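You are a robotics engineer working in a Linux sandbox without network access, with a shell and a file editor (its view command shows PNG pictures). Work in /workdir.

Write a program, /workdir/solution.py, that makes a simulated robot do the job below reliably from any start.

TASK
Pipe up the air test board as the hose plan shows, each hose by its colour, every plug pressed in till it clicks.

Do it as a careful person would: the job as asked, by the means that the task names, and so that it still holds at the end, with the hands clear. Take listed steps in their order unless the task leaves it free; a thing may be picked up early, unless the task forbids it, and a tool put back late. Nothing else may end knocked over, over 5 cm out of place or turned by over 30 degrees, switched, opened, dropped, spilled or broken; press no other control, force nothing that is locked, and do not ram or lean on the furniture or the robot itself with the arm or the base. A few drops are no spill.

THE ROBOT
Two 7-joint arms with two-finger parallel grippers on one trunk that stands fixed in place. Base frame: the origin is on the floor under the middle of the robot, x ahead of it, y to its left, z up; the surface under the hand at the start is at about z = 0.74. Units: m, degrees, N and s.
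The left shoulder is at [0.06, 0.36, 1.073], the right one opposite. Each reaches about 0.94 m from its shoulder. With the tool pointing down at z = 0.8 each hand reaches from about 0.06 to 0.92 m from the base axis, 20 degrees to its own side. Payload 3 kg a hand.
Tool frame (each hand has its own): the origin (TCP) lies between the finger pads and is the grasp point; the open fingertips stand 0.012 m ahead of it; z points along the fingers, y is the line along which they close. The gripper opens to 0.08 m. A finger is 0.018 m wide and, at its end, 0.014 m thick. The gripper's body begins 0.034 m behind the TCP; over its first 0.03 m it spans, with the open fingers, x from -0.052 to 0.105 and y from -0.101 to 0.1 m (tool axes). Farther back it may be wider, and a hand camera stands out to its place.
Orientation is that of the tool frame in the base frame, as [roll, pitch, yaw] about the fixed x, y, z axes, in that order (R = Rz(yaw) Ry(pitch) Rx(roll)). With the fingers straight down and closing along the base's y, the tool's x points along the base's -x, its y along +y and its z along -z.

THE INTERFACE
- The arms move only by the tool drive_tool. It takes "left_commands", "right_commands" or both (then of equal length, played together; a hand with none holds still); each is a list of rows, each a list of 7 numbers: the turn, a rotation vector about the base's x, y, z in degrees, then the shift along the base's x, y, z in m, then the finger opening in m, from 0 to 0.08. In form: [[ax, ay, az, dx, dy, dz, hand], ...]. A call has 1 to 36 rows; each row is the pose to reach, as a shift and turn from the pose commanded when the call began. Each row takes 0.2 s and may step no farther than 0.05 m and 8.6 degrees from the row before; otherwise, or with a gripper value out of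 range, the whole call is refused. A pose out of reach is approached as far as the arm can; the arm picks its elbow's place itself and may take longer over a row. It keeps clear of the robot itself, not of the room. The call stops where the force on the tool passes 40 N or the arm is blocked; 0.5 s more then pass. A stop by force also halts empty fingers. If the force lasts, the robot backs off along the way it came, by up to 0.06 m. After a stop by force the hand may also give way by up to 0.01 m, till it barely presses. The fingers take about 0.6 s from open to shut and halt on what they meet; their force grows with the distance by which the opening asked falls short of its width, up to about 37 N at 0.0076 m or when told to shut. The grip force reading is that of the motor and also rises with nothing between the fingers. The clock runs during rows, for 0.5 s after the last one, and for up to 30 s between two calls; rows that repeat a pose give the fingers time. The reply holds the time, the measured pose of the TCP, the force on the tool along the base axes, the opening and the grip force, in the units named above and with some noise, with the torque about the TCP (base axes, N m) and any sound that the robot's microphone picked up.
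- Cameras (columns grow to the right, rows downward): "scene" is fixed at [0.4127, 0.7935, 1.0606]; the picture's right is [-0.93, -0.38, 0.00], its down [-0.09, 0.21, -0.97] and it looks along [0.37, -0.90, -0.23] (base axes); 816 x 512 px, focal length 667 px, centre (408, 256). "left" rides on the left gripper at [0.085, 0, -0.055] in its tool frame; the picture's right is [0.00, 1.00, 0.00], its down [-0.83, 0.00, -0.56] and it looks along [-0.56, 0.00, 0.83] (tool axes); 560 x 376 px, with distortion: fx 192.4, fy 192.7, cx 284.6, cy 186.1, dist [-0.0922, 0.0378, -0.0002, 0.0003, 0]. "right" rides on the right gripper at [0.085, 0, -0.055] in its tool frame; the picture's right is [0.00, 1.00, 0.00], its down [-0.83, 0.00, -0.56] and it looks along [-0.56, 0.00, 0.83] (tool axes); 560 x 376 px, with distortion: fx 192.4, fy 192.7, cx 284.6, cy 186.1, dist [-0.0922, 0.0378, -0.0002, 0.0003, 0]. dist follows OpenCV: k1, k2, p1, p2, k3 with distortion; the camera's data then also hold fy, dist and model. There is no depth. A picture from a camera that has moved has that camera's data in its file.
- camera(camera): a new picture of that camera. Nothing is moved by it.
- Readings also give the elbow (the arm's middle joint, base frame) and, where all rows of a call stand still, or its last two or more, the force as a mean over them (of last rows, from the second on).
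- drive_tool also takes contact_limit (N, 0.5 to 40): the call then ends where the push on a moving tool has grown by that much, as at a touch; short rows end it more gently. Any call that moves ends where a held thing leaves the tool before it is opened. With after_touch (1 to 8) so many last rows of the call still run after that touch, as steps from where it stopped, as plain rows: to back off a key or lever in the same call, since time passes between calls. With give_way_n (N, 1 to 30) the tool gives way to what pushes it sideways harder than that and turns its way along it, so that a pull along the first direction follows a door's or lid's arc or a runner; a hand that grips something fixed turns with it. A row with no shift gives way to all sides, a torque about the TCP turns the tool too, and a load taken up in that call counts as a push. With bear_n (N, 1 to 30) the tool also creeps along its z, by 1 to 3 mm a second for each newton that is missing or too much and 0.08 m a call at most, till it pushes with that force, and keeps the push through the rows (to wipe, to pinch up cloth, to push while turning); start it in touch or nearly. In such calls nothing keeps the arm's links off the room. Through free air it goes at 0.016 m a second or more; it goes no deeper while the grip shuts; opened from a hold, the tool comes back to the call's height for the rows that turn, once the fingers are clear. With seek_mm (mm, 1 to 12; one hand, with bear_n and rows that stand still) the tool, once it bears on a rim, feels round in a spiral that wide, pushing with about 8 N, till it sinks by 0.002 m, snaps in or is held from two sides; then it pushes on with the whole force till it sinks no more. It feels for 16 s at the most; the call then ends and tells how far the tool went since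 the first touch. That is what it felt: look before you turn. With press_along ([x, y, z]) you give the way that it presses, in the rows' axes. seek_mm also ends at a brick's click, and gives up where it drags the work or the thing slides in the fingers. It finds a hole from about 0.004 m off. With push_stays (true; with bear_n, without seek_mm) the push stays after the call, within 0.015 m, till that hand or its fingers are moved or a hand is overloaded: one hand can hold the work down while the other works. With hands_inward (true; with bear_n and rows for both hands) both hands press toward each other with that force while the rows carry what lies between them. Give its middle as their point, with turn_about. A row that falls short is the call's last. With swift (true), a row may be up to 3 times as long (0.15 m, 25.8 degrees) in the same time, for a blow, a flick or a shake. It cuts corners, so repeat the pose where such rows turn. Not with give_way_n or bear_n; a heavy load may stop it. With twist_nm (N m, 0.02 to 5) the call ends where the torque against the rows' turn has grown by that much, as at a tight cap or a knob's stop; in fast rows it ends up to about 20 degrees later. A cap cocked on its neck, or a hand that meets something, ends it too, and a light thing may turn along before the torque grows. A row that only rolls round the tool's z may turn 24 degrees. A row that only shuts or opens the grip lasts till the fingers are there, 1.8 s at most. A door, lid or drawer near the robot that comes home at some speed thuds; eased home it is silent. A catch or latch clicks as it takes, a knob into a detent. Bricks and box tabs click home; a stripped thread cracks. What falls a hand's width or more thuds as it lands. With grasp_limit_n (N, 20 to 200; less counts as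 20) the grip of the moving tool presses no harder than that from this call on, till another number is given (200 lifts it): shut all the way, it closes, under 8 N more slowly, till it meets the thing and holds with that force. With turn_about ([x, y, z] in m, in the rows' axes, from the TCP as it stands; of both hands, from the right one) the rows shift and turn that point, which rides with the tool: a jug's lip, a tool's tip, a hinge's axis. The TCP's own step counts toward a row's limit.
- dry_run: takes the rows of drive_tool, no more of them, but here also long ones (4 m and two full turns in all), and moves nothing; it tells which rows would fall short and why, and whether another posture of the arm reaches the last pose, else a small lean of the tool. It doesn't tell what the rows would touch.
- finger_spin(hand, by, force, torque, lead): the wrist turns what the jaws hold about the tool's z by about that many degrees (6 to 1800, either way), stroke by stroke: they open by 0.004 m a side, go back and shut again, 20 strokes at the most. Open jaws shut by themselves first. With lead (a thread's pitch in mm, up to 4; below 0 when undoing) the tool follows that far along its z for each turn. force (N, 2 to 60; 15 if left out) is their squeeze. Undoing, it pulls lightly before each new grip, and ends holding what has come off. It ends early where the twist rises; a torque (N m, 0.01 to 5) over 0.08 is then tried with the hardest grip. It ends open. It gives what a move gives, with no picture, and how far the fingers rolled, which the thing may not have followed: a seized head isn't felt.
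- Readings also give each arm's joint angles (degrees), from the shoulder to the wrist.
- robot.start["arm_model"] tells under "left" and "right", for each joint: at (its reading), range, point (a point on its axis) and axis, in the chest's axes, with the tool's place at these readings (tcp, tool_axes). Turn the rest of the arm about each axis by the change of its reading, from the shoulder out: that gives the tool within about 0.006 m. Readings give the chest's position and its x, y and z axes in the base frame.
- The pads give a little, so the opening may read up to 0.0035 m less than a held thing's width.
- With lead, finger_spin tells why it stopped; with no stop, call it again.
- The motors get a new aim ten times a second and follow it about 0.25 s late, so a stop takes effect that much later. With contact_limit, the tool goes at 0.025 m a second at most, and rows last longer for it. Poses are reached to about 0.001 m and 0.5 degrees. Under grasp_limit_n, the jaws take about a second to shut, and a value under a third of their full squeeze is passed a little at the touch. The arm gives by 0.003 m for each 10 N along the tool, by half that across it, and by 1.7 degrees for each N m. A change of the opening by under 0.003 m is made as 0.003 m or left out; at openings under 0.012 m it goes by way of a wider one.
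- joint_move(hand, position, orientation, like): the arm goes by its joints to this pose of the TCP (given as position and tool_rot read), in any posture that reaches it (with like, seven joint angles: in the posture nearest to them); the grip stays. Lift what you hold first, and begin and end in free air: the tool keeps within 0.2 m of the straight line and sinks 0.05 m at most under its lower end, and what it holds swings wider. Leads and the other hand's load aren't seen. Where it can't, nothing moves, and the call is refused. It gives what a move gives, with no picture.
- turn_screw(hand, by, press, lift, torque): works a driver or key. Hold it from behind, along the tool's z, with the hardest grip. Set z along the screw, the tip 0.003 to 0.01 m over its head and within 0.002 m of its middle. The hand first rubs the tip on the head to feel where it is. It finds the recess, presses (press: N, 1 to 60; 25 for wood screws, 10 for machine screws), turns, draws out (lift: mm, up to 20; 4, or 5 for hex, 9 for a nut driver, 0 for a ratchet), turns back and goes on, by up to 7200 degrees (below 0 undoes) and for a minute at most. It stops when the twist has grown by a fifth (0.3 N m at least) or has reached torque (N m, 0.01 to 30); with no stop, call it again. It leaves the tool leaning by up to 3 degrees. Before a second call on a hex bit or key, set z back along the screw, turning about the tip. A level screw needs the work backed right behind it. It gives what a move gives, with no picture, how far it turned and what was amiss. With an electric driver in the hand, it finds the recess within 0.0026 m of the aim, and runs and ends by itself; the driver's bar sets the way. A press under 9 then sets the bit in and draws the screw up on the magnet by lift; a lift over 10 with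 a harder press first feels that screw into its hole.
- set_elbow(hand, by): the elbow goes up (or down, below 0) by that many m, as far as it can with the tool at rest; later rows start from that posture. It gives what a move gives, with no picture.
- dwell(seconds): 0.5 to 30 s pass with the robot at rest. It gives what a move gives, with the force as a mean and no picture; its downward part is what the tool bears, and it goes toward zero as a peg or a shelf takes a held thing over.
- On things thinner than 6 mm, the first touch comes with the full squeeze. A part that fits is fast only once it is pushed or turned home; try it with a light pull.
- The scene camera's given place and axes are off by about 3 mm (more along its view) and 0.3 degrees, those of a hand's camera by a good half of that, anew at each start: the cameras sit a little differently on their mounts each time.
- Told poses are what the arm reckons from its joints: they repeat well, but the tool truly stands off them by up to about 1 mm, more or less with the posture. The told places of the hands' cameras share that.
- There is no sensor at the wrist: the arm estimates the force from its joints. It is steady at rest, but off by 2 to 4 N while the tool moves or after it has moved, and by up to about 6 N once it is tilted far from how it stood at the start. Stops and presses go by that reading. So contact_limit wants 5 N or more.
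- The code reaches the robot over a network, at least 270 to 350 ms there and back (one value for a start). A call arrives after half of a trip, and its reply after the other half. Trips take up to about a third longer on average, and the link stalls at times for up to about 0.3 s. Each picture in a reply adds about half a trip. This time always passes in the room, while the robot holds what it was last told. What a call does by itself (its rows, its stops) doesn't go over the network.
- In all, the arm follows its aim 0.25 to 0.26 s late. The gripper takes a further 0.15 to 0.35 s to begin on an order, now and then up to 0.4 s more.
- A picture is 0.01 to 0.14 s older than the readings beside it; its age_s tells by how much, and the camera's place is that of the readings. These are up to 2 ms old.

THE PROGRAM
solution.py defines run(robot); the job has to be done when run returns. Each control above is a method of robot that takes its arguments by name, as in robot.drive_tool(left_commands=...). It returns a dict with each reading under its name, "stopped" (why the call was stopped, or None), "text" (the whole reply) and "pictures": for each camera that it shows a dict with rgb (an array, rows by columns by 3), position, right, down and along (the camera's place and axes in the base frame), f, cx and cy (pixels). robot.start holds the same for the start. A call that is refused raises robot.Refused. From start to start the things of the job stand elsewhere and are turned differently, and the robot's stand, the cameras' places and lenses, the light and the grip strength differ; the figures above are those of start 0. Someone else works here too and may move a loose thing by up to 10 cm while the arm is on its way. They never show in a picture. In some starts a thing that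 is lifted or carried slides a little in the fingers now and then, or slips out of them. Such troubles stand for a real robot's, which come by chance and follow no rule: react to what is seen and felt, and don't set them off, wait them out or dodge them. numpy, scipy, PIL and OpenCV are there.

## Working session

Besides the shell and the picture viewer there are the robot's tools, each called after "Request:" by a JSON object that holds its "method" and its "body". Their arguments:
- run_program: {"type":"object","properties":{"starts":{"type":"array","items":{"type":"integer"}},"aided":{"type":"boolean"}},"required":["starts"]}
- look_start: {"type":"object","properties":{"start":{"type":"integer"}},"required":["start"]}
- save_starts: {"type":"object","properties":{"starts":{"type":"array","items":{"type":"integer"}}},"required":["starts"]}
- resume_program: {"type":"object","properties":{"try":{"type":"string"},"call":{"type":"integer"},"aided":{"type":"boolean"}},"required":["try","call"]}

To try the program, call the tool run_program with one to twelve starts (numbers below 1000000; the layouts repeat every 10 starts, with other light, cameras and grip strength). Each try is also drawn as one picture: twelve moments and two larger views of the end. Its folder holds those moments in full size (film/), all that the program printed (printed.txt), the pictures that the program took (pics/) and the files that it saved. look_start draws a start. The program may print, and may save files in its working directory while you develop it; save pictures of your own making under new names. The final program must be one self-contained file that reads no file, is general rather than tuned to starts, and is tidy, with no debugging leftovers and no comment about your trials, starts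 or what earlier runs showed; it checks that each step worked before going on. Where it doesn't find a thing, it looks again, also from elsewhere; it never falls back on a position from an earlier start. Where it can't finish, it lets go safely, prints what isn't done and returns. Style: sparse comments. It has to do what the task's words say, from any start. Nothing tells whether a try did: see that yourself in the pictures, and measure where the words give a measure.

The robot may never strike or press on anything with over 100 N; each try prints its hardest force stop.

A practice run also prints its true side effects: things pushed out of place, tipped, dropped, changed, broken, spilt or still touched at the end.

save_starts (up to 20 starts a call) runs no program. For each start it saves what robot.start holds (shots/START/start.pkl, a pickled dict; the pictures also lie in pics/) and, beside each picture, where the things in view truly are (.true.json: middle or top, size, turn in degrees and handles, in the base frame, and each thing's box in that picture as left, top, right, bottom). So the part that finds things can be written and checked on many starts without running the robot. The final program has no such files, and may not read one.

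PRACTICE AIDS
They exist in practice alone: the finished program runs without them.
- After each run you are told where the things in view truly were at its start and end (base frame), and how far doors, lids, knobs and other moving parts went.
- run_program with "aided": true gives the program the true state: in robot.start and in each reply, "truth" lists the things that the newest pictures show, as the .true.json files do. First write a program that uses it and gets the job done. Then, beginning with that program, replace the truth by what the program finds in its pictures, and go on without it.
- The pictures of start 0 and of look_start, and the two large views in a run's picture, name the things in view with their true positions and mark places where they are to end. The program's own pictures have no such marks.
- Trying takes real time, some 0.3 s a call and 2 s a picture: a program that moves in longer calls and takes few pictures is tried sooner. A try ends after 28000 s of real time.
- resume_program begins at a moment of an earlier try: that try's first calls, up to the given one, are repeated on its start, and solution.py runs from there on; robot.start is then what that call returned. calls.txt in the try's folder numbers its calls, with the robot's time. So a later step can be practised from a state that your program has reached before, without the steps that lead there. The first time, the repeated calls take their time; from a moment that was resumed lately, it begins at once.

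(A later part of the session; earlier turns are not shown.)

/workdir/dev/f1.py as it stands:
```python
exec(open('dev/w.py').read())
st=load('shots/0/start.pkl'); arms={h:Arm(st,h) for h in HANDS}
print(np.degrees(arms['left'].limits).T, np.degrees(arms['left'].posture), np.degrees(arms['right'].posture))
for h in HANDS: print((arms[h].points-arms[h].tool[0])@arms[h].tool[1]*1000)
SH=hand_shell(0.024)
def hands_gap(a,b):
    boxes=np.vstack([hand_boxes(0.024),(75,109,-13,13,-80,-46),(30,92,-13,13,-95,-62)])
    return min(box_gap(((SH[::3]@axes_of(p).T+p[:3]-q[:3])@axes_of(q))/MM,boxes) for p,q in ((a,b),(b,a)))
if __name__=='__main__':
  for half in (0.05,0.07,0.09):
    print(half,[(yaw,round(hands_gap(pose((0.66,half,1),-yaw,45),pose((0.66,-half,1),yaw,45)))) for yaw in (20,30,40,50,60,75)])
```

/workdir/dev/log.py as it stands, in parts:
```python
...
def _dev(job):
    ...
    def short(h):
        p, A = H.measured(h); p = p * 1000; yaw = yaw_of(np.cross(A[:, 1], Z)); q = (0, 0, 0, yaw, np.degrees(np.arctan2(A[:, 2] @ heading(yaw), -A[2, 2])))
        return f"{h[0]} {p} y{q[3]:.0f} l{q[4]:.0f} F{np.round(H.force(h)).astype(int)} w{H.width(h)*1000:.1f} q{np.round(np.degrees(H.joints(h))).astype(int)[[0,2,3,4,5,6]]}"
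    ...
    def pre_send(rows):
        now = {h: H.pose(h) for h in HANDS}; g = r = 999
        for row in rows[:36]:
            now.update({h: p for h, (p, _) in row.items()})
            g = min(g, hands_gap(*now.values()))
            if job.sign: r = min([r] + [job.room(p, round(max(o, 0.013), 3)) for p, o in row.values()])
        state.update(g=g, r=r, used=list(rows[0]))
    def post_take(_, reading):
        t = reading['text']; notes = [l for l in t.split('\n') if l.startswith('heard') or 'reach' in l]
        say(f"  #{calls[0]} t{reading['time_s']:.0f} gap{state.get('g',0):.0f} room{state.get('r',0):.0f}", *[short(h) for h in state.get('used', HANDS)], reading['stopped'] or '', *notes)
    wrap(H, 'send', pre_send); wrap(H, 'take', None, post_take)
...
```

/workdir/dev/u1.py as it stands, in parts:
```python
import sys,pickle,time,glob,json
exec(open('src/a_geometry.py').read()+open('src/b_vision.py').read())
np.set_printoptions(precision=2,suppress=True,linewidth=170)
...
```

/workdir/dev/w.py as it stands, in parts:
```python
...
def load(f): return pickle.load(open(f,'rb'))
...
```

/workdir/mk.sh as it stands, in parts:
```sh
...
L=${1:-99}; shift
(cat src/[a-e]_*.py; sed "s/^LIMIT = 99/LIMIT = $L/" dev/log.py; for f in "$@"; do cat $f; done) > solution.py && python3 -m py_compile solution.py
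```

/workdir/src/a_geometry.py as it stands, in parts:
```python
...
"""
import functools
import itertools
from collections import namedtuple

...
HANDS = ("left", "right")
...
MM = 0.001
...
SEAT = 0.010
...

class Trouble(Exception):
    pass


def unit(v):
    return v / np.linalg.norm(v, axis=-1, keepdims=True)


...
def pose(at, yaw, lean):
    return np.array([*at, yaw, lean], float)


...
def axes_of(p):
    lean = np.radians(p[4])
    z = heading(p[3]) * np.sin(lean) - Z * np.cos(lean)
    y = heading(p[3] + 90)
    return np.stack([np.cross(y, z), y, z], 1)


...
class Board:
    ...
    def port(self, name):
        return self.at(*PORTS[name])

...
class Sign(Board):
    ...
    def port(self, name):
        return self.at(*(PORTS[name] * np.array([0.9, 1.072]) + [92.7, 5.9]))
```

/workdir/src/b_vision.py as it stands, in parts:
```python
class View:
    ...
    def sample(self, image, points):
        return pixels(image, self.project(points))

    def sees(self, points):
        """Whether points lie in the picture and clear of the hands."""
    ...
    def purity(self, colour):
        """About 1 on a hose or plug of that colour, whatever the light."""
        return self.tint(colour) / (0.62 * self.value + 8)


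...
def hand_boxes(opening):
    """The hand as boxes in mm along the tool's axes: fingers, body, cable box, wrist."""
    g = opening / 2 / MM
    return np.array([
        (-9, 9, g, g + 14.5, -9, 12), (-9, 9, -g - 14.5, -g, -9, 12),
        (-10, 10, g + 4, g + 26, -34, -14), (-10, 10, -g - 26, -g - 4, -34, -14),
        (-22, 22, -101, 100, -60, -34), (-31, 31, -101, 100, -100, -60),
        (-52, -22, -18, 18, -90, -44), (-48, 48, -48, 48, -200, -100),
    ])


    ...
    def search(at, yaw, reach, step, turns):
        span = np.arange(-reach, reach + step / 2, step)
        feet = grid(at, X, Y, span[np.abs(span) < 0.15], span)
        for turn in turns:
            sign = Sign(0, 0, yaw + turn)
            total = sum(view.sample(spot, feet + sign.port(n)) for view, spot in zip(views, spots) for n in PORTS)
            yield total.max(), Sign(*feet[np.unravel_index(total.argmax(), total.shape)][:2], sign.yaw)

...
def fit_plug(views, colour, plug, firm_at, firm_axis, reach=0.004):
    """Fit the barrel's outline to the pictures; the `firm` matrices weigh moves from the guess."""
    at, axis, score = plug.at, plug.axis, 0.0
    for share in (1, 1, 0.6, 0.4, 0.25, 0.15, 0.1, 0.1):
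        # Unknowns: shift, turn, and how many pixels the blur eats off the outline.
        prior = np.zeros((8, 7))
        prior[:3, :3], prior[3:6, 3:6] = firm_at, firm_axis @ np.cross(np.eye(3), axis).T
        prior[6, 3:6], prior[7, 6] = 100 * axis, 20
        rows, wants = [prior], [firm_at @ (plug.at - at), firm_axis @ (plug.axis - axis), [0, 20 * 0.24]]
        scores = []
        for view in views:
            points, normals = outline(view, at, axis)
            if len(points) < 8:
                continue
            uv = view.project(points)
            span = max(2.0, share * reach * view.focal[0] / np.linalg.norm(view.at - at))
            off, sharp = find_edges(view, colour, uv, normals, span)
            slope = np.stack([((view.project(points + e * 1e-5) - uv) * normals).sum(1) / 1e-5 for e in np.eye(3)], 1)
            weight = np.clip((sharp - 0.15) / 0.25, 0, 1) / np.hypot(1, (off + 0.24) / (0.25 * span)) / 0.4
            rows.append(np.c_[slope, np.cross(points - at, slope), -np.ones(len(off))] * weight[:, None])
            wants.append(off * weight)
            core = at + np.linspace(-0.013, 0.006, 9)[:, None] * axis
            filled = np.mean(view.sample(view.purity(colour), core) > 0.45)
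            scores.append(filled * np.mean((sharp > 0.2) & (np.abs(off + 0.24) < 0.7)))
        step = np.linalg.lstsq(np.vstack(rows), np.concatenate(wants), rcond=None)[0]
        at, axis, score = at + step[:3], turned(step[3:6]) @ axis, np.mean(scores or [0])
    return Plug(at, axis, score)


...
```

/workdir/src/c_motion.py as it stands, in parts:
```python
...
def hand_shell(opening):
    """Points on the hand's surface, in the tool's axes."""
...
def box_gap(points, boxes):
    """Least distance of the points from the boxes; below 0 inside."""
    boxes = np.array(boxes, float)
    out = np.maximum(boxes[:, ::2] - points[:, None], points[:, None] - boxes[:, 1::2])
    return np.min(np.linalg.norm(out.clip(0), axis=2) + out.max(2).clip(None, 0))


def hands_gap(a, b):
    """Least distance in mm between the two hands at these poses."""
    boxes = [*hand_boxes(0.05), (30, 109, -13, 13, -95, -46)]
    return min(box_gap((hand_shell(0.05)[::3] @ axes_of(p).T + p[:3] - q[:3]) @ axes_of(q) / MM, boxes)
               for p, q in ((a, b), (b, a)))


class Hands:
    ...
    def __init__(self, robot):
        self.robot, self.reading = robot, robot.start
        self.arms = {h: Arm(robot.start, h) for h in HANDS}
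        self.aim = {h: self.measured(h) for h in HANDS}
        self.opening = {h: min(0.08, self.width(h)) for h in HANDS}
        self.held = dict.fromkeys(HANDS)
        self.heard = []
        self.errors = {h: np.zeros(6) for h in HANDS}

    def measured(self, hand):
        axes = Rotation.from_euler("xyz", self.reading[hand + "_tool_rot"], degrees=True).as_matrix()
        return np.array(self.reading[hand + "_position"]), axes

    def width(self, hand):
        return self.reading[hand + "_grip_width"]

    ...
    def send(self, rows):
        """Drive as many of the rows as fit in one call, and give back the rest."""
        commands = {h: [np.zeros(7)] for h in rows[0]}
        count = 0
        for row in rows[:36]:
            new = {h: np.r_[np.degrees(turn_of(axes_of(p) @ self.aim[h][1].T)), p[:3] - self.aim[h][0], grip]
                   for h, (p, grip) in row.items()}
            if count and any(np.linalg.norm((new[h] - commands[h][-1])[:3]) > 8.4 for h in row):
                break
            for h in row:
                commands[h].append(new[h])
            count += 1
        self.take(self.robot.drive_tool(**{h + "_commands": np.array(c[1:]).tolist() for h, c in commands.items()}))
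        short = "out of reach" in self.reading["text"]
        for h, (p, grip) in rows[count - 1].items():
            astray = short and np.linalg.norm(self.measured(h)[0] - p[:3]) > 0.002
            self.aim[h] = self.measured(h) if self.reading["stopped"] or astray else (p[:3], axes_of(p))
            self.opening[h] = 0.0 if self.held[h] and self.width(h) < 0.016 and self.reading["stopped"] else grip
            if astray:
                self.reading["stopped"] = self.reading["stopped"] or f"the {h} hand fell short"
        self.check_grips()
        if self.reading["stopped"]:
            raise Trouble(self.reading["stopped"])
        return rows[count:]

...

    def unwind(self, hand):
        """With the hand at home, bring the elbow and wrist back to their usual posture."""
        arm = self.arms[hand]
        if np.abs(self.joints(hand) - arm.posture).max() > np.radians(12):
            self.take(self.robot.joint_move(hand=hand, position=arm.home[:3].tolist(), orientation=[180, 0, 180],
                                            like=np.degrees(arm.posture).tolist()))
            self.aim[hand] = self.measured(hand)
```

```bash
cd /workdir && cat > dev/g1.py <<'E'
exec(open('dev/w.py').read())
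import re
g=load('runs/018_start0/gap.pkl')
res=[]
def where(a,b):
    boxes = [*hand_boxes(0.05), (30, 109, -13, 13, -95, -46)]
    best=None
    for p,q in ((a,b),(b,a)):
        loc=hand_shell(0.05); pts=(loc@axes_of(p).T+p[:3]-q[:3])@axes_of(q)/MM
        B=np.array(boxes,float); out=np.maximum(B[:,::2]-pts[:,None],pts[:,None]-B[:,1::2]); d=np.linalg.norm(out.clip(0),axis=2)+out.max(2).clip(None,0)
        i,j=np.unravel_index(d.argmin(),d.shape)
        if best is None or d[i,j]<best[0]: best=(d[i,j],loc[i]/MM,pts[i])
    return best
for w,seq,t in g:
    m=re.search(r'\(row (\d+): ([^;]*); short by ([\d.]+)',t)
    if m:
        r=int(m.group(1)); q=seq[r-1]; p=seq[r-2]
        print(w,r,m.group(2)[-18:],m.group(3),'gap fail %.0f ok %.0f'%(hands_gap(*q.values()),hands_gap(*p.values())),where(*q.values())[1:])
    else: res.append(round(min(hands_gap(*q.values()) for q in seq)))
print(sorted(res))
E
python3 dev/g1.py | cut -c1-150
```

```text
left 21 meet the other arm 0.012 gap fail -18 ok -8 (array([-9. , 39.5, 12. ]), array([   6.67,  -29.17, -163.36]))
right 19 meet the other arm 0.01 gap fail -17 ok -15 (array([ -22., -101.,  -34.]), array([  22.31,   27.06, -146.82]))
left 21 meet the other arm 0.005 gap fail -20 ok -12 (array([-22.  ,  86.14, -34.  ]), array([ -24.38,  -27.39, -138.68]))
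right 27 meet the other arm 0.004 gap fail -19 ok -18 (array([  9. , -33.7,  12. ]), array([-10.37,  17.34, -79.15]))
right 19 meet the other arm 0.012 gap fail -14 ok -7 (array([-52.,   6., -44.]), array([  14.61,   32.49, -185.03]))
left 17 meet the other arm 0.012 gap fail -18 ok -14 (array([ -9. , -30.8,  12. ]), array([-10.43, -79.42, -81.16]))
right 17 meet the other arm 0.01 gap fail -23 ok -19 (array([-31. , -74.2, -60. ]), array([  20.92,   24.39, -158.55]))
left 21 meet the other arm 0.006 gap fail -26 ok -20 (array([-22.  ,  93.07, -34.  ]), array([  22.23,  -19.74, -125.61]))
right 27 meet the other arm 0.011 gap fail -31 ok -31 (array([   3.14, -101.  ,  -47.  ]), array([ -15.08,   12.65, -135.13]))
left 26 meet the other arm 0.01 gap fail -24 ok -19 (array([  3.14, 100.  , -34.  ]), array([ -24.03,  -18.57, -137.59]))
right 20 meet the other arm 0.01 gap fail -11 ok -9 (array([-46.,  18., -44.]), array([  32.7 ,   37.  , -187.03]))
left 23 meet the other arm 0.007 gap fail -25 ok -20 (array([-52.,  12., -44.]), array([ -18.6 ,  -20.79, -132.87]))
right 21 meet the other arm 0.01 gap fail -20 ok -20 (array([  22. , -101. ,  -40.5]), array([ -8.51,  35.43, -79.92]))
left 28 meet the other arm 0.004 gap fail -26 ok -24 (array([ 18.6 , 100.  , -73.33]), array([ -19.99,  -21.86, -130.52]))
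right 25 meet the other arm 0.01 gap fail -24 ok -15 (array([-22.  , -94.07, -34.  ]), array([ -22.85,   23.77, -156.49]))
left 21 meet the other arm 0.009 gap fail -11 ok -1 (array([-9. , 39.5, 12. ]), array([  -7.72,  -35.57, -152.85]))
right 18 meet the other arm 0.007 gap fail -7 ok -1 (array([  48. ,   48. , -187.5]), array([-41.71,  -3.31, -59.19]))
left 17 meet the other arm 0.009 gap fail -18 ok -11 (array([-22.  ,  72.28, -34.  ]), array([  29.79,  -27.14, -179.06]))
left 24 meet the other arm 0.007 gap fail -27 ok -20 (array([-52.  ,  18.  , -63.71]), array([   3.94,  -17.32, -128.35]))
left 26 meet the other arm 0.005 gap fail -21 ok -18 (array([-22.  ,  30.69, -34.  ]), array([ -25.09,  -26.99, -127.03]))
right 22 meet the other arm 0.006 gap fail -27 ok -23 (array([-22.  , -87.14, -34.  ]), array([  16.59,   17.54, -131.09]))
left 20 meet the other arm 0.01 gap fail -7 ok -7 (array([ -3.14, 100.  , -34.  ]), array([ -35.9 ,  -40.29, -119.43]))
left 27 meet the other arm 0.01 gap fail -39 ok -33 (array([-31.  , 100.  , -73.33]), array([  -1.41,   -8.3 , -147.57]))
right 23 meet the other arm 0.009 gap fail -26 ok -17 (array([ -9. , -39.5,  12. ]), array([  -8.54,   20.49, -126.66]))
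left 20 meet the other arm 0.01 gap fail -21 ok -15 (array([-22., 100., -34.]), array([ -25.97,  -25.81, -131.77]))
right 24 meet the other arm 0.006 gap fail -31 ok -22 (array([-31. , -87.6, -60. ]), array([ -16.15,   15.89, -142.92]))
left 24 meet the other arm 0.01 gap fail -28 ok -21 (array([-31., 100., -60.]), array([ -20.4 ,  -16.83, -143.57]))
right 24 meet the other arm 0.006 gap fail -22 ok -18 (array([ -9. , -39.5,  -6. ]), array([ -23.89,   24.98, -125.05]))
left 21 meet the other arm 0.006 gap fail -16 ok -16 (array([-52.,  18., -44.]), array([   2.87,  -28.37, -128.23]))
left 19 meet the other arm 0.007 gap fail -20 ok -19 (array([ 9., 25., 12.]), array([ 11.16, -69.97, -80.23]))
right 17 meet the other arm 0.012 gap fail -8 ok -7 (array([-40., -12., -44.]), array([ -38.73,   38.85, -188.64]))
left 24 meet the other arm 0.009 gap fail -15 ok -17 (array([-22., 100., -34.]), array([  24.26,  -32.5 , -175.25]))
right 28 meet the other arm 0.01 gap fail -38 ok -31 (array([ -31. ,  -74.2, -100. ]), array([   2.94,    9.36, -142.33]))
left 22 meet the other arm 0.006 gap fail -11 ok -10 (array([  9. , -30.8,  12. ]), array([-18.86, -72.68, -88.48]))
left 20 meet the other arm 0.012 gap fail -14 ok -6 (array([-22.  ,  72.28, -34.  ]), array([ -23.35,  -34.21, -182.25]))
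right 29 meet the other arm 0.007 gap fail -9 ok -5 (array([  22., -101.,  -34.]), array([ -35.07,    8.25, -172.82]))
left 18 meet the other arm 0.004 gap fail -12 ok -9 (array([ -3., -25.,  12.]), array([ -9.11, -86.84, -47.89]))
right 21 meet the other arm 0.01 gap fail -7 ok 2 (array([-52.,  18., -44.]), array([ -25.38,   37.06, -187.13]))
right 25 meet the other arm 0.01 gap fail -30 ok -22 (array([-31. , -74.2, -60. ]), array([  13.29,   14.07, -141.53]))
left 24 meet the other arm 0.006 gap fail -21 ok -20 (array([-52., -18., -44.]), array([  -3.26,  -23.  , -126.35]))
right 20 meet the other arm 0.008 gap fail -19 ok -10 (array([ -22., -101.,  -34.]), array([ -22.4 ,   26.46, -127.24]))
left 17 meet the other arm 0.005 gap fail -4 ok 4 (array([  48.,  -48., -200.]), array([-18.38,  31.15, -41.53]))
right 20 meet the other arm 0.006 gap fail -11 ok -1 (array([ -31., -101.,  -60.]), array([ -13.76,   34.17, -163.41]))
left 22 meet the other arm 0.01 gap fail -25 ok -20 (array([-52.  , -18.  , -63.71]), array([  20.1 ,  -22.01, -125.58]))
right 24 meet the other arm 0.011 gap fail -25 ok -20 (array([-52., -18., -44.]), array([ -21.21,   11.54, -138.44]))
right 18 meet the other arm 0.005 gap fail -20 ok -19 (array([ -9. , -39.5,  -3. ]), array([ 10.79,  62.49, -79.95]))
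left 20 meet the other arm 0.01 gap fail -12 ok -4 (array([-52.,  18., -44.]), array([ -13.11,  -34.74, -184.13]))
left 23 meet the other arm 0.005 gap fail -20 ok -20 (array([ 9. , 30.8,  0. ]), array([ -3.92, -49.06, -80.15]))
right 23 meet the other arm 0.006 gap fail -14 ok -15 (array([  15.71, -101.  ,  -34.  ]), array([ -32.4 ,   27.42, -152.71]))
left 22 meet the other arm 0.006 gap fail -19 ok -9 (array([-22., 100., -34.]), array([   5.25,  -28.57, -135.52]))
right 22 meet the other arm 0.006 gap fail -15 ok -7 (array([-22.  , -87.14, -34.  ]), array([ -18.86,   31.23, -181.56]))
left 23 meet the other arm 0.01 gap fail -21 ok -19 (array([ -3.14, 100.  , -47.  ]), array([ -26.66,  -19.95, -121.64]))
left 25 meet the other arm 0.012 gap fail -17 ok -11 (array([-31. ,  59.8, -60. ]), array([ -30.36,  -27.79, -182.63]))
right 25 meet the other arm 0.007 gap fail -35 ok -26 (array([ -22. , -101. ,  -40.5]), array([  -5.63,   10.41, -136.81]))
right 25 meet the other arm 0.012 gap fail -31 ok -21 (array([ -22., -101.,  -34.]), array([   7.42,   17.25, -144.05]))
left 26 e arm is stretched 0.007 gap fail 31 ok 34 (array([ 15.71, 100.  , -34.  ]), array([-83.05, -21.97, -61.13]))
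right 27 meet the other arm 0.007 gap fail -25 ok -20 (array([-31. , -74.2, -60. ]), array([   8.73,   16.6 , -131.8 ]))
right 22 meet the other arm 0.009 gap fail -16 ok -17 (array([  15.71, -101.  ,  -34.  ]), array([ -29.38,   26.67, -171.75]))
left 24 meet the other arm 0.011 gap fail -17 ok -14 (array([-46.,  18., -44.]), array([ -30.7 ,  -25.51, -155.89]))
right 22 meet the other arm 0.005 gap fail -18 ok -8 (array([ -9. , -39.5,  12. ]), array([ -10.9 ,   29.2 , -136.17]))
left 17 meet the other arm 0.007 gap fail -18 ok -17 (array([-22., 100., -34.]), array([ -21.26,  -28.88, -151.2 ]))
right 24 meet the other arm 0.012 gap fail -28 ok -20 (array([-22.  , -45.55, -34.  ]), array([ -18.2 ,   18.02, -128.68]))
left 24 meet the other arm 0.01 gap fail -15 ok -12 (array([ -3.14, 100.  , -47.  ]), array([ -33.03,   -3.36, -115.  ]))
right 20 meet the other arm 0.012 gap fail -16 ok -7 (array([ -9. , -36.6,  12. ]), array([  30.52,   31.94, -128.35]))
left 21 meet the other arm 0.008 gap fail -23 ok -19 (array([-31., 100., -60.]), array([  11.94,  -25.48, -156.97]))
left 20 meet the other arm 0.012 gap fail -10 ok -3 (array([-52.,   6., -44.]), array([ -28.06,  -35.22, -188.93]))
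right 29 meet the other arm 0.01 gap fail -31 ok -29 (array([ -31. ,  -87.6, -100. ]), array([   9.05,   -9.14, -138.55]))
left 22 meet the other arm 0.006 gap fail -20 ok -20 (array([ 10.  , -38.43, -27.33]), array([-10.98, -75.26, -80.02]))
left 21 meet the other arm 0.006 gap fail -14 ok -4 (array([-22., 100., -34.]), array([   2.16,  -31.48, -146.45]))
right 19 meet the other arm 0.007 gap fail -27 ok -18 (array([ -31., -101.,  -60.]), array([   5.81,   19.53, -144.76]))
left 19 meet the other arm 0.01 gap fail -9 ok -3 (array([-52.,  12., -44.]), array([ -21.15,  -35.97, -187.02]))
left 20 meet the other arm 0.005 gap fail -20 ok -16 (array([-52.,  18., -44.]), array([ -23.81,  -22.36, -131.32]))
right 25 meet the other arm 0.01 gap fail -32 ok -31 (array([ -31.  , -101.  ,  -86.67]), array([  -9.83,  -10.76, -136.2 ]))
left 23 meet the other arm 0.004 gap fail -14 ok -7 (array([-9., 25., 12.]), array([ -32.16,  -34.12, -126.2 ]))
right 18 meet the other arm 0.006 gap fail -13 ok -10 (array([-15.71, -59.41, -34.  ]), array([  28.92,   34.63, -186.19]))
left 21 meet the other arm 0.007 gap fail -21 ok -16 (array([ -48.,   48., -100.]), array([  10.28,  -17.44, -167.17]))
right 23 meet the other arm 0.01 gap fail -17 ok -14 (array([-52., -18., -90.]), array([ -1.58, -84.1 , -76.91]))
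left 21 meet the other arm 0.01 gap fail -27 ok -23 (array([-31., 100., -60.]), array([ -16.31,  -15.61, -127.12]))
right 25 meet the other arm 0.012 gap fail -35 ok -25 (array([ -9. , -27.9,  12. ]), array([ -10.93,   12.64, -135.75]))
left 20 meet the other arm 0.007 gap fail -21 ok -13 (array([-22.  ,  72.28, -34.  ]), array([  25.79,  -26.94, -172.38]))
right 26 e arm is stretched 0.011 gap fail 32 ok 34 (array([-52.  , -18.  , -70.29]), array([ -21.54, -123.54,  -11.99]))
left 20 meet the other arm 0.004 gap fail -10 ok -6 (array([ -48.,  -48., -200.]), array([ -8.42,  71.15, -44.39]))
right 28 meet the other arm 0.009 gap fail -15 ok -13 (array([  22., -101.,  -34.]), array([ -29.35,   20.02, -159.74]))
right 20 meet the other arm 0.011 gap fail -10 ok -4 (array([-22.  , -66.34, -34.  ]), array([ -23.89,   35.18, -187.23]))
left 25 meet the other arm 0.012 gap fail -19 ok -17 (array([ 15.71, 100.  , -34.  ]), array([ -23.56,  -26.85, -153.49]))
right 24 meet the other arm 0.009 gap fail -33 ok -27 (array([ -31., -101.,  -60.]), array([  -9.27,    7.41, -143.71]))
left 20 meet the other arm 0.004 gap fail -3 ok 7 (array([-52., -18., -44.]), array([  -8.14,  -43.73, -195.93]))
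right 29 meet the other arm 0.005 gap fail -28 ok -24 (array([ -3. , -39.5,  12. ]), array([ -19.67,    4.12, -127.9 ]))
left 27 meet the other arm 0.004 gap fail -18 ok -14 (array([-22.  ,  93.07, -34.  ]), array([ -29.6 ,  -24.85, -178.56]))
right 20 meet the other arm 0.01 gap fail -14 ok -14 (array([ 15.71, -87.14, -34.  ]), array([-14.06,  82.8 , -84.38]))
left 25 meet the other arm 0.007 gap fail -18 ok -10 (array([-22.  ,  86.14, -34.  ]), array([ -25.1 ,  -29.23, -161.46]))
left 21 meet the other arm 0.005 gap fail -23 ok -18 (array([-52.,  12., -44.]), array([  20.5 ,  -21.84, -127.45]))
right 19 meet the other arm 0.005 gap fail -11 ok -6 (array([-52., -12., -44.]), array([ -30.02,   34.97, -188.22]))
left 25 meet the other arm 0.004 gap fail -20 ok -20 (array([ 3., 25.,  9.]), array([ -5.2 , -30.17, -79.89]))
right 28 meet the other arm 0.012 gap fail -29 ok -22 (array([ -9. , -39.5,   0. ]), array([ -16.78,   19.35, -130.51]))
right 19 meet the other arm 0.009 gap fail -19 ok -16 (array([-9., 25., -6.]), array([  0.23,  74.24, -79.94]))
left 20 meet the other arm 0.01 gap fail -11 ok -1 (array([-52.,  18., -44.]), array([ -11.35,  -35.24, -176.87]))
left 20 meet the other arm 0.004 gap fail -21 ok -20 (array([ -31.,  100., -100.]), array([   1.66,  -26.74, -130.63]))
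right 22 meet the other arm 0.009 gap fail -25 ok -18 (array([-31.  , -60.8 , -73.33]), array([ -18.19,   20.46, -132.14]))
left 29 meet the other arm 0.012 gap fail -16 ok -12 (array([ 22., 100., -34.]), array([ -31.89,   -6.57, -167.45]))
left 25 meet the other arm 0.01 gap fail -31 ok -25 (array([-31. ,  86.6, -60. ]), array([   4.17,  -16.09, -141.67]))
right 17 meet the other arm 0.005 gap fail -12 ok -3 (array([ -22., -101.,  -34.]), array([  13.09,   32.72, -184.94]))
left 28 e arm is stretched 0.003 gap fail 34 ok 36 (array([ 22., 100., -34.]), array([-86.19, -14.72, -71.57]))
right 24 meet the other arm 0.01 gap fail -34 ok -27 (array([-31.  , -74.2 , -86.67]), array([   1.19,   14.03, -137.14]))
[-29, -26, -24, -23, -23, -21, -20, -20, -20, -20, -19, -16, -15, -14, -13, -11, -10, -7, -5, -4, -1, -1, 1, 5, 6, 11, 11, 11, 16, 17, 18, 20, 37, 39,
```

```bash
cd /workdir && ls runs; grep -n -B6 -A3 "meet" runs/*/log.txt | cut -c1-330 | head -60; grep -n "meet" runs/*/calls.txt | cut -c1-400 | head
```

```text
002_start9
003_start0
004_start0
005_start0
006_start0
007_start0
008_start0
009_start0
010_start0
011_start0
011_start1
011_start2
011_start3
011_start4
011_start5
011_start6
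011_start7
011_start8
011_start9
012_start0
013_start0
014_start0
014_start1
015_start1
016_start1
017_start1
018_start0
runs/014_start0/log.txt-91-  #75 t170 gap78 room144 l [ 579.3  299.6 1030.4] y0 l0 F[ 0 -1  0] w24.0 q[ 29 -22 127  -1  55   7] 
runs/014_start0/log.txt-92-  #76 t172 gap78 room144 l [ 579.6  299.3 1030.6] y0 l0 F[ 0 -1  1] w24.0 q[ 29 -22 127  -1  55   7] 
runs/014_start0/log.txt-93-  #77 t178 gap106 room36 r [723.   11.8 846.2] y0 l10 F[ 0  0 -1] w12.5 q[ 29   2  80 -10  42  36] 
runs/014_start0/log.txt-94-  #78 t182 gap142 room2 r [705.7  11.7 857.5] y0 l10 F[ 0 -1 -1] w12.8 q[ 30   1  85 -10  41  37] 
runs/014_start0/log.txt-95-  #79 t183 gap142 room284 l [ 580.6  300.4 1030. ] y0 l-0 F[1 0 1] w24.0 q[ 29 -22 126  -1  55   7] 
runs/014_start0/log.txt-96-  #80 t185 gap142 room284 l [ 580.4  300.3 1029.7] y0 l-0 F[1 0 1] w24.0 q[ 29 -22 126  -1  55   7] 
runs/014_start0/log.txt:97:  #81 t191 gap15 room57 l [740.1  -4.6 990.8] y-56 l14 F[2 0 0] w80.0 q[ 29  -2  78  11  52 -35] r [ 801.7 -156.5  859.2] y10 l14 F[-1  0  1] w12.8 q[13  3 83 -6 36 10]  left hand out of reach, approached as far as the arm can: row 26 (row 26: the arm would meet the other arm; short by 0.023 m and 4.0 
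```

```bash
cd /workdir && sed -n 97,102p runs/014_start0/log.txt; tail -3 runs/014_start0/calls.txt | cut -c1-1500; grep -o "gap-\?[0-9]*" runs/01[3-7]*/log.txt | cut -d: -f2 | sort | uniq -c | sort -k2.4 -n | head -12
```

```text
  #81 t191 gap15 room57 l [740.1  -4.6 990.8] y-56 l14 F[2 0 0] w80.0 q[ 29  -2  78  11  52 -35] r [ 801.7 -156.5  859.2] y10 l14 F[-1  0  1] w12.8 q[13  3 83 -6 36 10]  left hand out of reach, approached as far as the arm can: row 26 (row 26: the arm would meet the other arm; short by 0.023 m and 4.0 degrees)
79 183.1 s drive_tool
80 184.8 s joint_move
81 191.1 s drive_tool
      1 gap106
      1 gap15
      1 gap177
      1 gap24
      1 gap28
      1 gap34
      1 gap35
      1 gap352
      1 gap358
      1 gap36
      1 gap38
      1 gap409
```

```bash
cd /workdir && cat dev/f3.py dev/f4.py dev/resume.py dev/see.py; cut -c1-260 runs/014_start0/log.txt | sed -n 12,72p
```

```text
exec(open('dev/f2.py').read().split('for by in')[0])
def trace(h,*poses):
    a=arms[h]; q=a.posture; prev=a.home
    for P in poses:
        worst=0
        for p in steps([prev,P],0.02,5):
            for _ in range(3):
                at,axes,slope=a.forward(q); e=np.r_[p[:3]-at,cv2.Rodrigues(axes_of(p)@axes.T)[0].ravel()]
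                q=q+slope.T@np.linalg.solve(slope@slope.T+1e-5*np.eye(6),e)
            worst=max(worst,np.linalg.norm(e))
        print(h,P,np.round(np.degrees(q)),round(worst,4)); prev=P
if __name__=='x':
  b=Board(0.664,-0.054,0.798,0); port=b.port('1 B')
  trace('left',pose((0.66,0.3,1.18),-70,45),pose((0.68,0.02,1.02),-70,40),*[carrying(tip_of(PL),port+z*Z,0,46) for z in (0.13,0.03,-0.014)])
  trace('left',*[carrying(tip_of(PL),port+z*Z,0,46) for z in (0.13,0.03,-0.014)])
  trace('right',pose((0.66,0.26,0.92),55,47),pose((0.68,-0.13,1.02),70,40),*[carrying(tip_of(PL),port+z*Z,0,46) for z in (0.13,0.03,-0.014)])
exec(open('dev/f2.py').read().split('for by in')[0])
def go(h,*poses,q=None):
    a=arms[h]; q=a.posture if q is None else q; m=99
    for p in steps([a.home,*poses],0.03,6):
        for _ in range(3):
            at,axes,slope=a.forward(q); e=np.r_[p[:3]-at,cv2.Rodrigues(axes_of(p)@axes.T)[0].ravel()]
            q=q+slope.T@np.linalg.solve(slope@slope.T+1e-5*np.eye(6),e)
        m=min(m,np.degrees(np.minimum(q-a.limits[:,0],a.limits[:,1]-q).min()),np.degrees(q[3])-36, 99 if np.linalg.norm(e)<0.003 else -99)
    return np.round(np.degrees(q)).astype(int),round(m)
if len(sys.argv)==1:
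  for h in HANDS:
    for y in (-0.22,-0.1,0.05,0.18):
        row=[]
        for yaw in (-45,-30,-15,0,15,30,45):
            P=[carrying(tip_of(PL),np.array([0.68,y,z]),yaw,46) for z in (0.93,0.784)]
            lo=P[0].copy(); lo[4]=10
            q,m=go(h,lo,*P); row.append('%3d:%3d(%3d %3d %4d %3d %4d)'%(yaw,m,q[0],q[2],q[4],q[5],q[6]))
        print(h[0],y,' '.join(row))
# resume.py run call  -> prints a hook that restores the job's state
import sys,glob,pickle,base64
run=glob.glob('runs/'+sys.argv[1]+'*')[0]; n=int(sys.argv[2])
S=pickle.load(open(f'{run}/s{n:04d}.pkl','rb')); st=pickle.load(open('shots/0/start.pkl','rb'))
S['start']={k:st[k] for k in ('arm_model','chest position')}
print(f'''
import base64
_S = pickle.loads(base64.b64decode({base64.b64encode(pickle.dumps(S))!r}))
CALL0 = {n}
_arm = Arm.__init__
Arm.__init__ = lambda s, start, h: _arm(s, start if 'arm_model' in start else _S['start'], h)
_hands = Hands.__init__
def _hnew(s, robot):
    if 'left_position' not in robot.start:
        robot.start.update({{k: v for k, v in robot.dwell(seconds=0.5).items() if k != 'pictures'}})
    _hands(s, robot)
Hands.__init__ = _hnew
def HOOK(job):
    H = job.hands; H.aim, H.opening, H.errors = _S['aim'], _S['opening'], _S['errors']
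    for h, x in _S['held'].items(): job.held[h] = x and Plug(*x)
    job.link, job.seated, job.plan = _S['link'], _S['seated'], _S['plan']
    job.board, job.sign = Board(*_S['board']), Sign(*_S['sign'])
    for k, x in _S.get('extra', {{}}).items(): setattr(job, k, x)
    job.survey = lambda: None
''')
# see.py run cols scale call[:half] ...   crops round the held plug when half is given
exec(open('dev/w.py').read())
import os
run=glob.glob('runs/'+sys.argv[1]+'*')[0]; ims=[]; sc=float(sys.argv[3])
for a in sys.argv[4:]:
    n,*half=a.split(':'); D=load(f'{run}/v{int(n):04d}.pkl'); v=as_view(D['view']); im=img(v,sc)
    m=[f for f in (f'{run}/m{int(n)+d:04d}.pkl' for d in (0,1)) if os.path.exists(f)]
    if m:
        p=Plug(*load(m[0])); im=draw(v,[p],sc)
        if half:
            u=(v.project(p.at-0.0*Z)*sc).astype(int); r=int(int(half[0])*sc); im=np.pad(im,((r,r),(r,r),(0,0)))[u[1]:u[1]+2*r,u[0]:u[0]+2*r].copy()
    cv2.putText(im,f"{n} {v.hand} {D['step']}",(4,14),0,0.5,(0,255,0),1); ims.append(im)
tile(ims,int(sys.argv[2]))
fetch [] after #10
  #11 t20 gap642 room184 l [723.6 348.9 947.9] y90 l-34 F[ 2 -1  0] w80.0 q[-8  1 96 37 64 64] r [ 722.6 -471.8  947.8] y-90 l-34 F[-2 -2 -1] w80.0 q[-18   0  87  34  72  58] 
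  #12 look left
  #13 look right
  #14 t25 gap616 room225 l [ 580.   299.5 1030.1] y-0 l-0 F[ 1 -1  1] w80.0 q[  0   6 127   0  55   6] 
  #15 t27 gap540 room68 r [ 701.1 -356.4  815.9] y-84 l-45 F[-1 -1  1] w29.4 q[-17   9  94  42  64  47] 
  #16 look right
  #17 t30 gap550 room8 r [ 702.3 -357.2  756.6] y-84 l-45 F[0 1 1] w21.8 q[-17   9  90  42  60  44] 
  #18 t32 gap558 room8 r [ 702.3 -357.2  756.6] y-84 l-45 F[0 1 1] w12.5 q[-17   9  90  42  60  44] 
catch ['left'] after #18
  #19 t34 gap558 room274 l [ 580.   299.9 1030.3] y0 l-0 F[ 0 -2  1] w80.0 q[  0   6 127   0  55   6] 
  #20 t41 gap428 room33 r [ 654.7 -312.4 1190.5] y70 l21 F[-1  0 -2] w12.5 q[-12  11 102  21  70 -77] 
  #21 t43 gap484 room404 r [ 654.3 -312.4 1190.5] y70 l45 F[-1  1  1] w12.5 q[-14   8 110  48  67 -95] 
  #22 t48 gap139 room153 l [ 667.5 -141.9  978.1] y-50 l47 F[3 0 2] w49.9 q[ 18  22 100 -14  -2  -5] 
  #23 look left
  #24 t50 gap173 room112 l [ 633.1 -210.9  926.2] y-50 l47 F[ 4 -1  2] w49.9 q[ 35  10  93 -12  -5   1] 
  #25 look left
  #26 t52 gap174 room112 l [ 633.  -210.9  926.3] y-50 l47 F[ 4 -1  2] w49.9 q[ 35  10  93 -12  -5   1] 
  #27 look left
  #28 t55 gap139 room102 l [ 665.4 -250.4  926.4] y-50 l47 F[3 0 0] w35.8 q[ 37  11  77 -11   3   0] 
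  #29 t57 gap139 room102 l [ 665.4 -250.3  926.4] y-50 l47 F[2 0 0] w12.5 q[ 37  10  77 -11   3   0] 
insert ['right', '1 A'] after #29
  #30 t64 gap25 room42 l [775.2  65.5 917.9] y-80 l32 F[ 2  0 -1] w12.5 q[-10  38  83   0  40 -68] r [696.5 -55.9 854.1] y10 l45 F[ 2 -2 -2] w12.8 q[ 58 -39 114 -24 -18  56] 
  #31 look left
  #32 look right
  measured True at [-1.4  1.  12.2] angle 46.8 side -2.1 tip [15.7  0.1 28.3] score 0.65
press ['right', '1 A'] after #32
  #33 t68 gap45 room16 r [695.2 -56.3 821.7] y10 l47 F[-1 -1  4] w12.8 q[ 62 -44 112 -23 -23  62] 
  #34 t70 gap68 room0 r [696.3 -56.1 814.1] y10 l48 F[-1 -3 18] w12.5 q[ 63 -44 112 -21 -24  62]  heard: snap
  #35 t71 gap69 room5 r [696.2 -56.1 814.2] y10 l47 F[ 2  0 -1] w12.5 q[ 62 -44 112 -22 -24  61] 
  #36 t75 gap69 room4 r [595.  -74.3 940.7] y10 l47 F[ 0  1 -2] w23.7 q[ 88 -63 138 -20 -20  53] 
insert ['left', 'GATE OUT'] after #36
  #37 t78 gap99 room144 r [ 579.9 -300.5 1030.5] y-0 l-0 F[0 1 1] w23.7 q[ 39 -32 127  -1  55   7] 
  #38 t80 gap99 room144 r [ 580.3 -299.8 1030. ] y-0 l-0 F[ 0  1 -2] w23.7 q[  8  -2 127   0  55   6] 
  #39 t88 gap25 room32 l [802.9  89.2 854.1] y-25 l47 F[2 0 1] w12.5 q[ 12   7  95  -8 -13  -2] r [751.2 -44.5 917.5] y60 l32 F[1 1 0] w79.7 q[  1  26  96  11  22 -52] 
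  #40 look left
  #41 look right
  measured False at [-1.  0. 12.] angle 47.0 side 0.0 tip [16.2  0.  28. ] score 1.00
press ['left', 'GATE OUT'] after #41
  #42 t92 gap25 room16 l [803.5  90.2 824.4] y-25 l47 F[1 2 9] w12.5 q[ 13   7  92  -8 -15  -2] 
  #43 t94 gap33 room0 l [804.3  89.9 819.2] y-25 l48 F[ 0  3 24] w12.5 q[ 13   7  92  -8 -17  -2] 
  #44 t95 gap42 room-6 l [804.6  89.9 813.5] y-25 l49 F[-2  3 25] w12.5 q[ 13   7  91  -8 -17  -2]  heard: snap
  #45 t97 gap35 room-0 l [804.4  89.9 813.7] y-25 l47 F[7 0 1] w12.5 q[ 13   7  91  -8 -16  -2] 
  #46 t101 gap33 room3 l [710.1 132.6 938.9] y-25 l47 F[4 0 0] w23.4 q[  7  10 123 -10 -18   0] 
  #47 t105 gap24 room84 l [ 580.1  300.2 1030.4] y0 l0 F[ 0 -1  1] w23.4 q[ -5  12 127   0  55   6] r [ 579.3 -300.  1030.3] y0 l0 F[ 1  0 -1] w79.7 q[  4   2 127   0  55   6] 
fetch [] after #47
  #48 t109 gap410 room199 l [723.9 348.1 948.2] y90 l-34 F[2 0 1] w80.0 q[-12   6  96  35  63  64] r [ 722.8 -471.6  948. ] y-90 l-34 F[ 0  0 -1] w79.7 q[-13  -6  87  37  74  56] 
  #49 look left
  #50 look right
  #51 t115 gap496 room225 r [ 579.4 -300.  1029.6] y0 l0 F[0 0 1] w79.7 q[  4   3 127   0  54   7] 
  #52 t117 gap429 room68 l [705.7 231.9 816.8] y121 l-45 F[3 0 1] w30.4 q[-12  22 110  76  24  54] 
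  #53 look left
  #54 t120 gap442 room8 l [706.4 232.9 756.8] y121 l-45 F[2 0 2] w22.4 q[-12  22 105  80  22  46] 
  #55 t122 gap453 room8 l [706.4 232.9 756.8] y121 l-45 F[2 0 2] w12.5 q[-12  22 105  80  22  46] 
catch ['right'] after #55
  #56 t123 gap453 room240 r [ 579.4 -300.1 1029.9] y0 l0 F[-1 -2  0] w79.7 q[  4   3 127   0  54   7] 
  #57 t130 gap358 room33 l [ 658.3  274.3 1173.6] y-56 l8 F[0 1 1] w12.2 q[ -6  13 100   6  71 -51] 
  #58 t133 gap426 room402 l [ 655.1  278.3 1190.2] y-70 l45 F[2 0 0] w12.2 q[-11   8 111  49  64 -93] 
  #59 t138 gap129 room144 r [666.7 107.7 977. ] y50 l47 F[ 1  1 -1] w49.9 q[ 13  26 106  -7  -4 -14] 
  #60 look right
  #61 t140 gap155 room117 r [649.5 186.4 936.1] y50 l47 F[1 0 0] w49.9 q[31 14 95 -5 -5 -9] 
```

```bash
cd /workdir && python3 - <<'E'
import re
def sub(f,a,b,n=1):
    s=open(f).read(); assert s.count(a)>=1,(f,a); open(f,'w').write(s.replace(a,b) if n==0 else s.replace(a,b,n))
sub('src/a_geometry.py','''class Trouble(Exception):
    pass
''','''class Trouble(Exception):
    """A step did not work out."""


class OutOfReach(Trouble):
    """A hand fell short of its pose."""
''')
sub('src/b_vision.py','''            filled = np.mean(view.sample(view.purity(colour), core) > 0.45)
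''','''            shown = view.sees(core)
            filled = np.mean(view.sample(view.purity(colour), core)[shown] > 0.45) if shown.any() else 1
''')
sub('src/b_vision.py','''(-52, -22, -18, 18, -90, -44), (-48, 48, -48, 48, -200, -100),
''','''(-52, -22, -18, 18, -90, -44), (-45, 45, -45, 45, -260, -100),
''')
sub('src/c_motion.py','''def hands_gap(a, b):
    """Least distance in mm between the two hands at these poses."""
    boxes = [*hand_boxes(0.05), (30, 109, -13, 13, -95, -46)]
    return min(box_gap((hand_shell(0.05)[::3] @ axes_of(p).T + p[:3] - q[:3]) @ axes_of(q) / MM, boxes)
               for p, q in ((a, b), (b, a)))
''','''def hands_gap(*hands):
    """Least distance in mm between two hands, each given as (pose, opening)."""
    return min(box_gap((hand_shell(mine)[::3] @ axes_of(p).T + p[:3] - q[:3]) @ axes_of(q) / MM,
                       [*hand_boxes(theirs), (30, 109, -13, 13, -95, -46)])
               for (p, mine), (q, theirs) in itertools.permutations(hands))
''')
s=open('src/c_motion.py').read()
i=s.index('        short = "out of reach"'); j=s.index('    def unwind')
s=s[:i]+'''        stopped, short = self.reading["stopped"], []
        for h, (p, grip) in rows[count - 1].items():
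            if "out of reach" in self.reading["text"] and np.linalg.norm(self.measured(h)[0] - p[:3]) > 0.002:
                short.append(h)
            self.aim[h] = self.measured(h) if stopped or h in short else (p[:3], axes_of(p))
            self.opening[h] = 0.0 if self.held[h] else min(0.08, self.width(h)) if stopped else grip
        self.check_grips()
        if stopped:
            raise Trouble(stopped)
        if short:
            raise OutOfReach(f"the {short[0]} hand fell short")
        return rows[count:]

    def take(self, reading):
        self.reading = reading
        for line in reading["text"].split("\\n"):
            if line.startswith("heard"):
                self.heard.update(re.findall(r"\\w+", line))

    def check_grips(self):
        """A grip with score 0 still holds the hose, but not squarely by a plug."""
        before = dict(self.held)
        for h, grip in before.items():
            if grip and self.width(h) < 0.0012:
                self.held[h] = None
            elif grip and grip.score and not 0.0105 < self.width(h) < 0.015:
                self.held[h] = grip._replace(score=0)
        if any(self.held[h] is not before[h] for h in HANDS):
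            raise Trouble("a plug slipped in the fingers")

'''+s[j:]
s=s.replace("self.heard = []","self.heard = Counter()")
open('src/c_motion.py','w').write(s)
sub('src/a_geometry.py','import functools\nimport itertools\nfrom collections import namedtuple','import contextlib\nimport functools\nimport itertools\nimport re\nfrom collections import Counter, namedtuple')
sub('dev/log.py','''        now = {h: H.pose(h) for h in HANDS}; g = r = 999
        for row in rows[:36]:
            now.update({h: p for h, (p, _) in row.items()})
            g = min(g, hands_gap(*now.values()))
''','''        now = {h: (H.pose(h), round(max(H.opening[h], 0.013), 3)) for h in HANDS}; g = r = 999; need = 0
        for row in rows[:36]:
            now.update({h: (p, round(max(o, 0.013), 3)) for h, (p, o) in row.items()})
            g = min(g, hands_gap(*now.values()))
            ends = [(now[h][0][:3] + axes_of(now[h][0]) @ x.at, axes_of(now[h][0]) @ x.axis) for h, x in job.held.items() if x]
            if job.link and ends: ends += [(job.board.port(k) + SEAT * Z, -Z) for k in job.link[1:] if k in job.seated]
            if len(ends) == 2: need = max(need, NEED(*ends))
''')
sub('dev/log.py',"state.update(g=g, r=r,","state.update(g=g, r=r, need=need,")
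sub('dev/log.py',"room{state.get('r',0):.0f}\"","room{state.get('r',0):.0f} need{state.get('need',0):.0f}\"")
E
cat dev/f2.py | head -30; grep -n "def need" -A8 dev/f*.py
```

```text
__name__='x'; exec(open('dev/f1.py').read().replace('print(','(lambda *a:0)('))
GRIP=np.array([-0.001,0,0.012]); PL=Plug(GRIP,grip_axis(46),1)
def carrying(point,at,yaw,lean):
    p=pose(at,yaw,lean); return shifted(p,-axes_of(p)@point)
def need(a,b):
    e=[];d=[]
    for p in (a,b): R=axes_of(p); e.append(p[:3]+R@(GRIP-0.0235*PL.axis)); d.append(-R@PL.axis)
    k=0.02; return np.linalg.norm(e[0]+k*d[0]-e[1]-k*d[1])+2*k*1.15
def check(seq):
    g=[];n=[];ok={}
    for A,B in zip(seq,seq[1:]):
        T=np.linspace(0,1,13); g.append(round(min(hands_gap(*[A[h]+(B[h]-A[h])*t for h in HANDS]) for t in T))); n.append(round(1000*max(need(*[A[h]+(B[h]-A[h])*t for h in HANDS]) for t in T[3:])))
    return g,n,[arms[h].reaches(*[s[h] for s in seq]) for h in HANDS]
for by in (-0.104,0.046):
  b=Board(0.664,by,0.798,0)
  for colour,hang,half,off,wy,wl,ports in (('b',0.26,0.075,(0.09,0.12,0.11),80,35,('1 B','3 A')),('r',0.145,0.05,(0.10,0.04,0.10),80,10,('AIR','P'))):
    for H in HANDS:
      C=OTHER[H]; s=SIDE[H]; D=np.array([0.67,0.26*s,0.92])
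      S={H:pose(D+hang*Z-0.045*heading(-70*s),-70*s,45),C:carrying(GRIP,D,55*s,47)}
      for name in ports:
       for VH in HANDS:
        W=OTHER[VH]; port=b.port(name)
        V={h:pose((0.68,port[1]+half*SIDE[h],1.02),-70*SIDE[h],40) for h in HANDS}
        wait=pose(port+np.array(off)*[1,SIDE[W],1],-wy*SIDE[W],wl)
        F=[{VH:carrying(tip_of(PL),port+z*Z,0,46),W:shifted(wait,max(z-0.03,0)*Z)} for z in (0.13,0.03,-0.014)]
        print(by,colour,'holder',H[0],name,'valve',VH[0],*check([S,V]+F),'direct',*check([S]+F[:1]))
dev/f2.py:5:def need(a,b):
dev/f2.py-6-    e=[];d=[]
dev/f2.py-7-    for p in (a,b): R=axes_of(p); e.append(p[:3]+R@(GRIP-0.0235*PL.axis)); d.append(-R@PL.axis)
dev/f2.py-8-    k=0.02; return np.linalg.norm(e[0]+k*d[0]-e[1]-k*d[1])+2*k*1.15
dev/f2.py-9-def check(seq):
dev/f2.py-10-    g=[];n=[];ok={}
dev/f2.py-11-    for A,B in zip(seq,seq[1:]):
dev/f2.py-12-        T=np.linspace(0,1,13); g.append(round(min(hands_gap(*[A[h]+(B[h]-A[h])*t for h in HANDS]) for t in T))); n.append(round(1000*max(need(*[A[h]+(B[h]-A[h])*t for h in HANDS]) for t in T[3:])))
dev/f2.py-13-    return g,n,[arms[h].reaches(*[s[h] for s in seq]) for h in HANDS]
```

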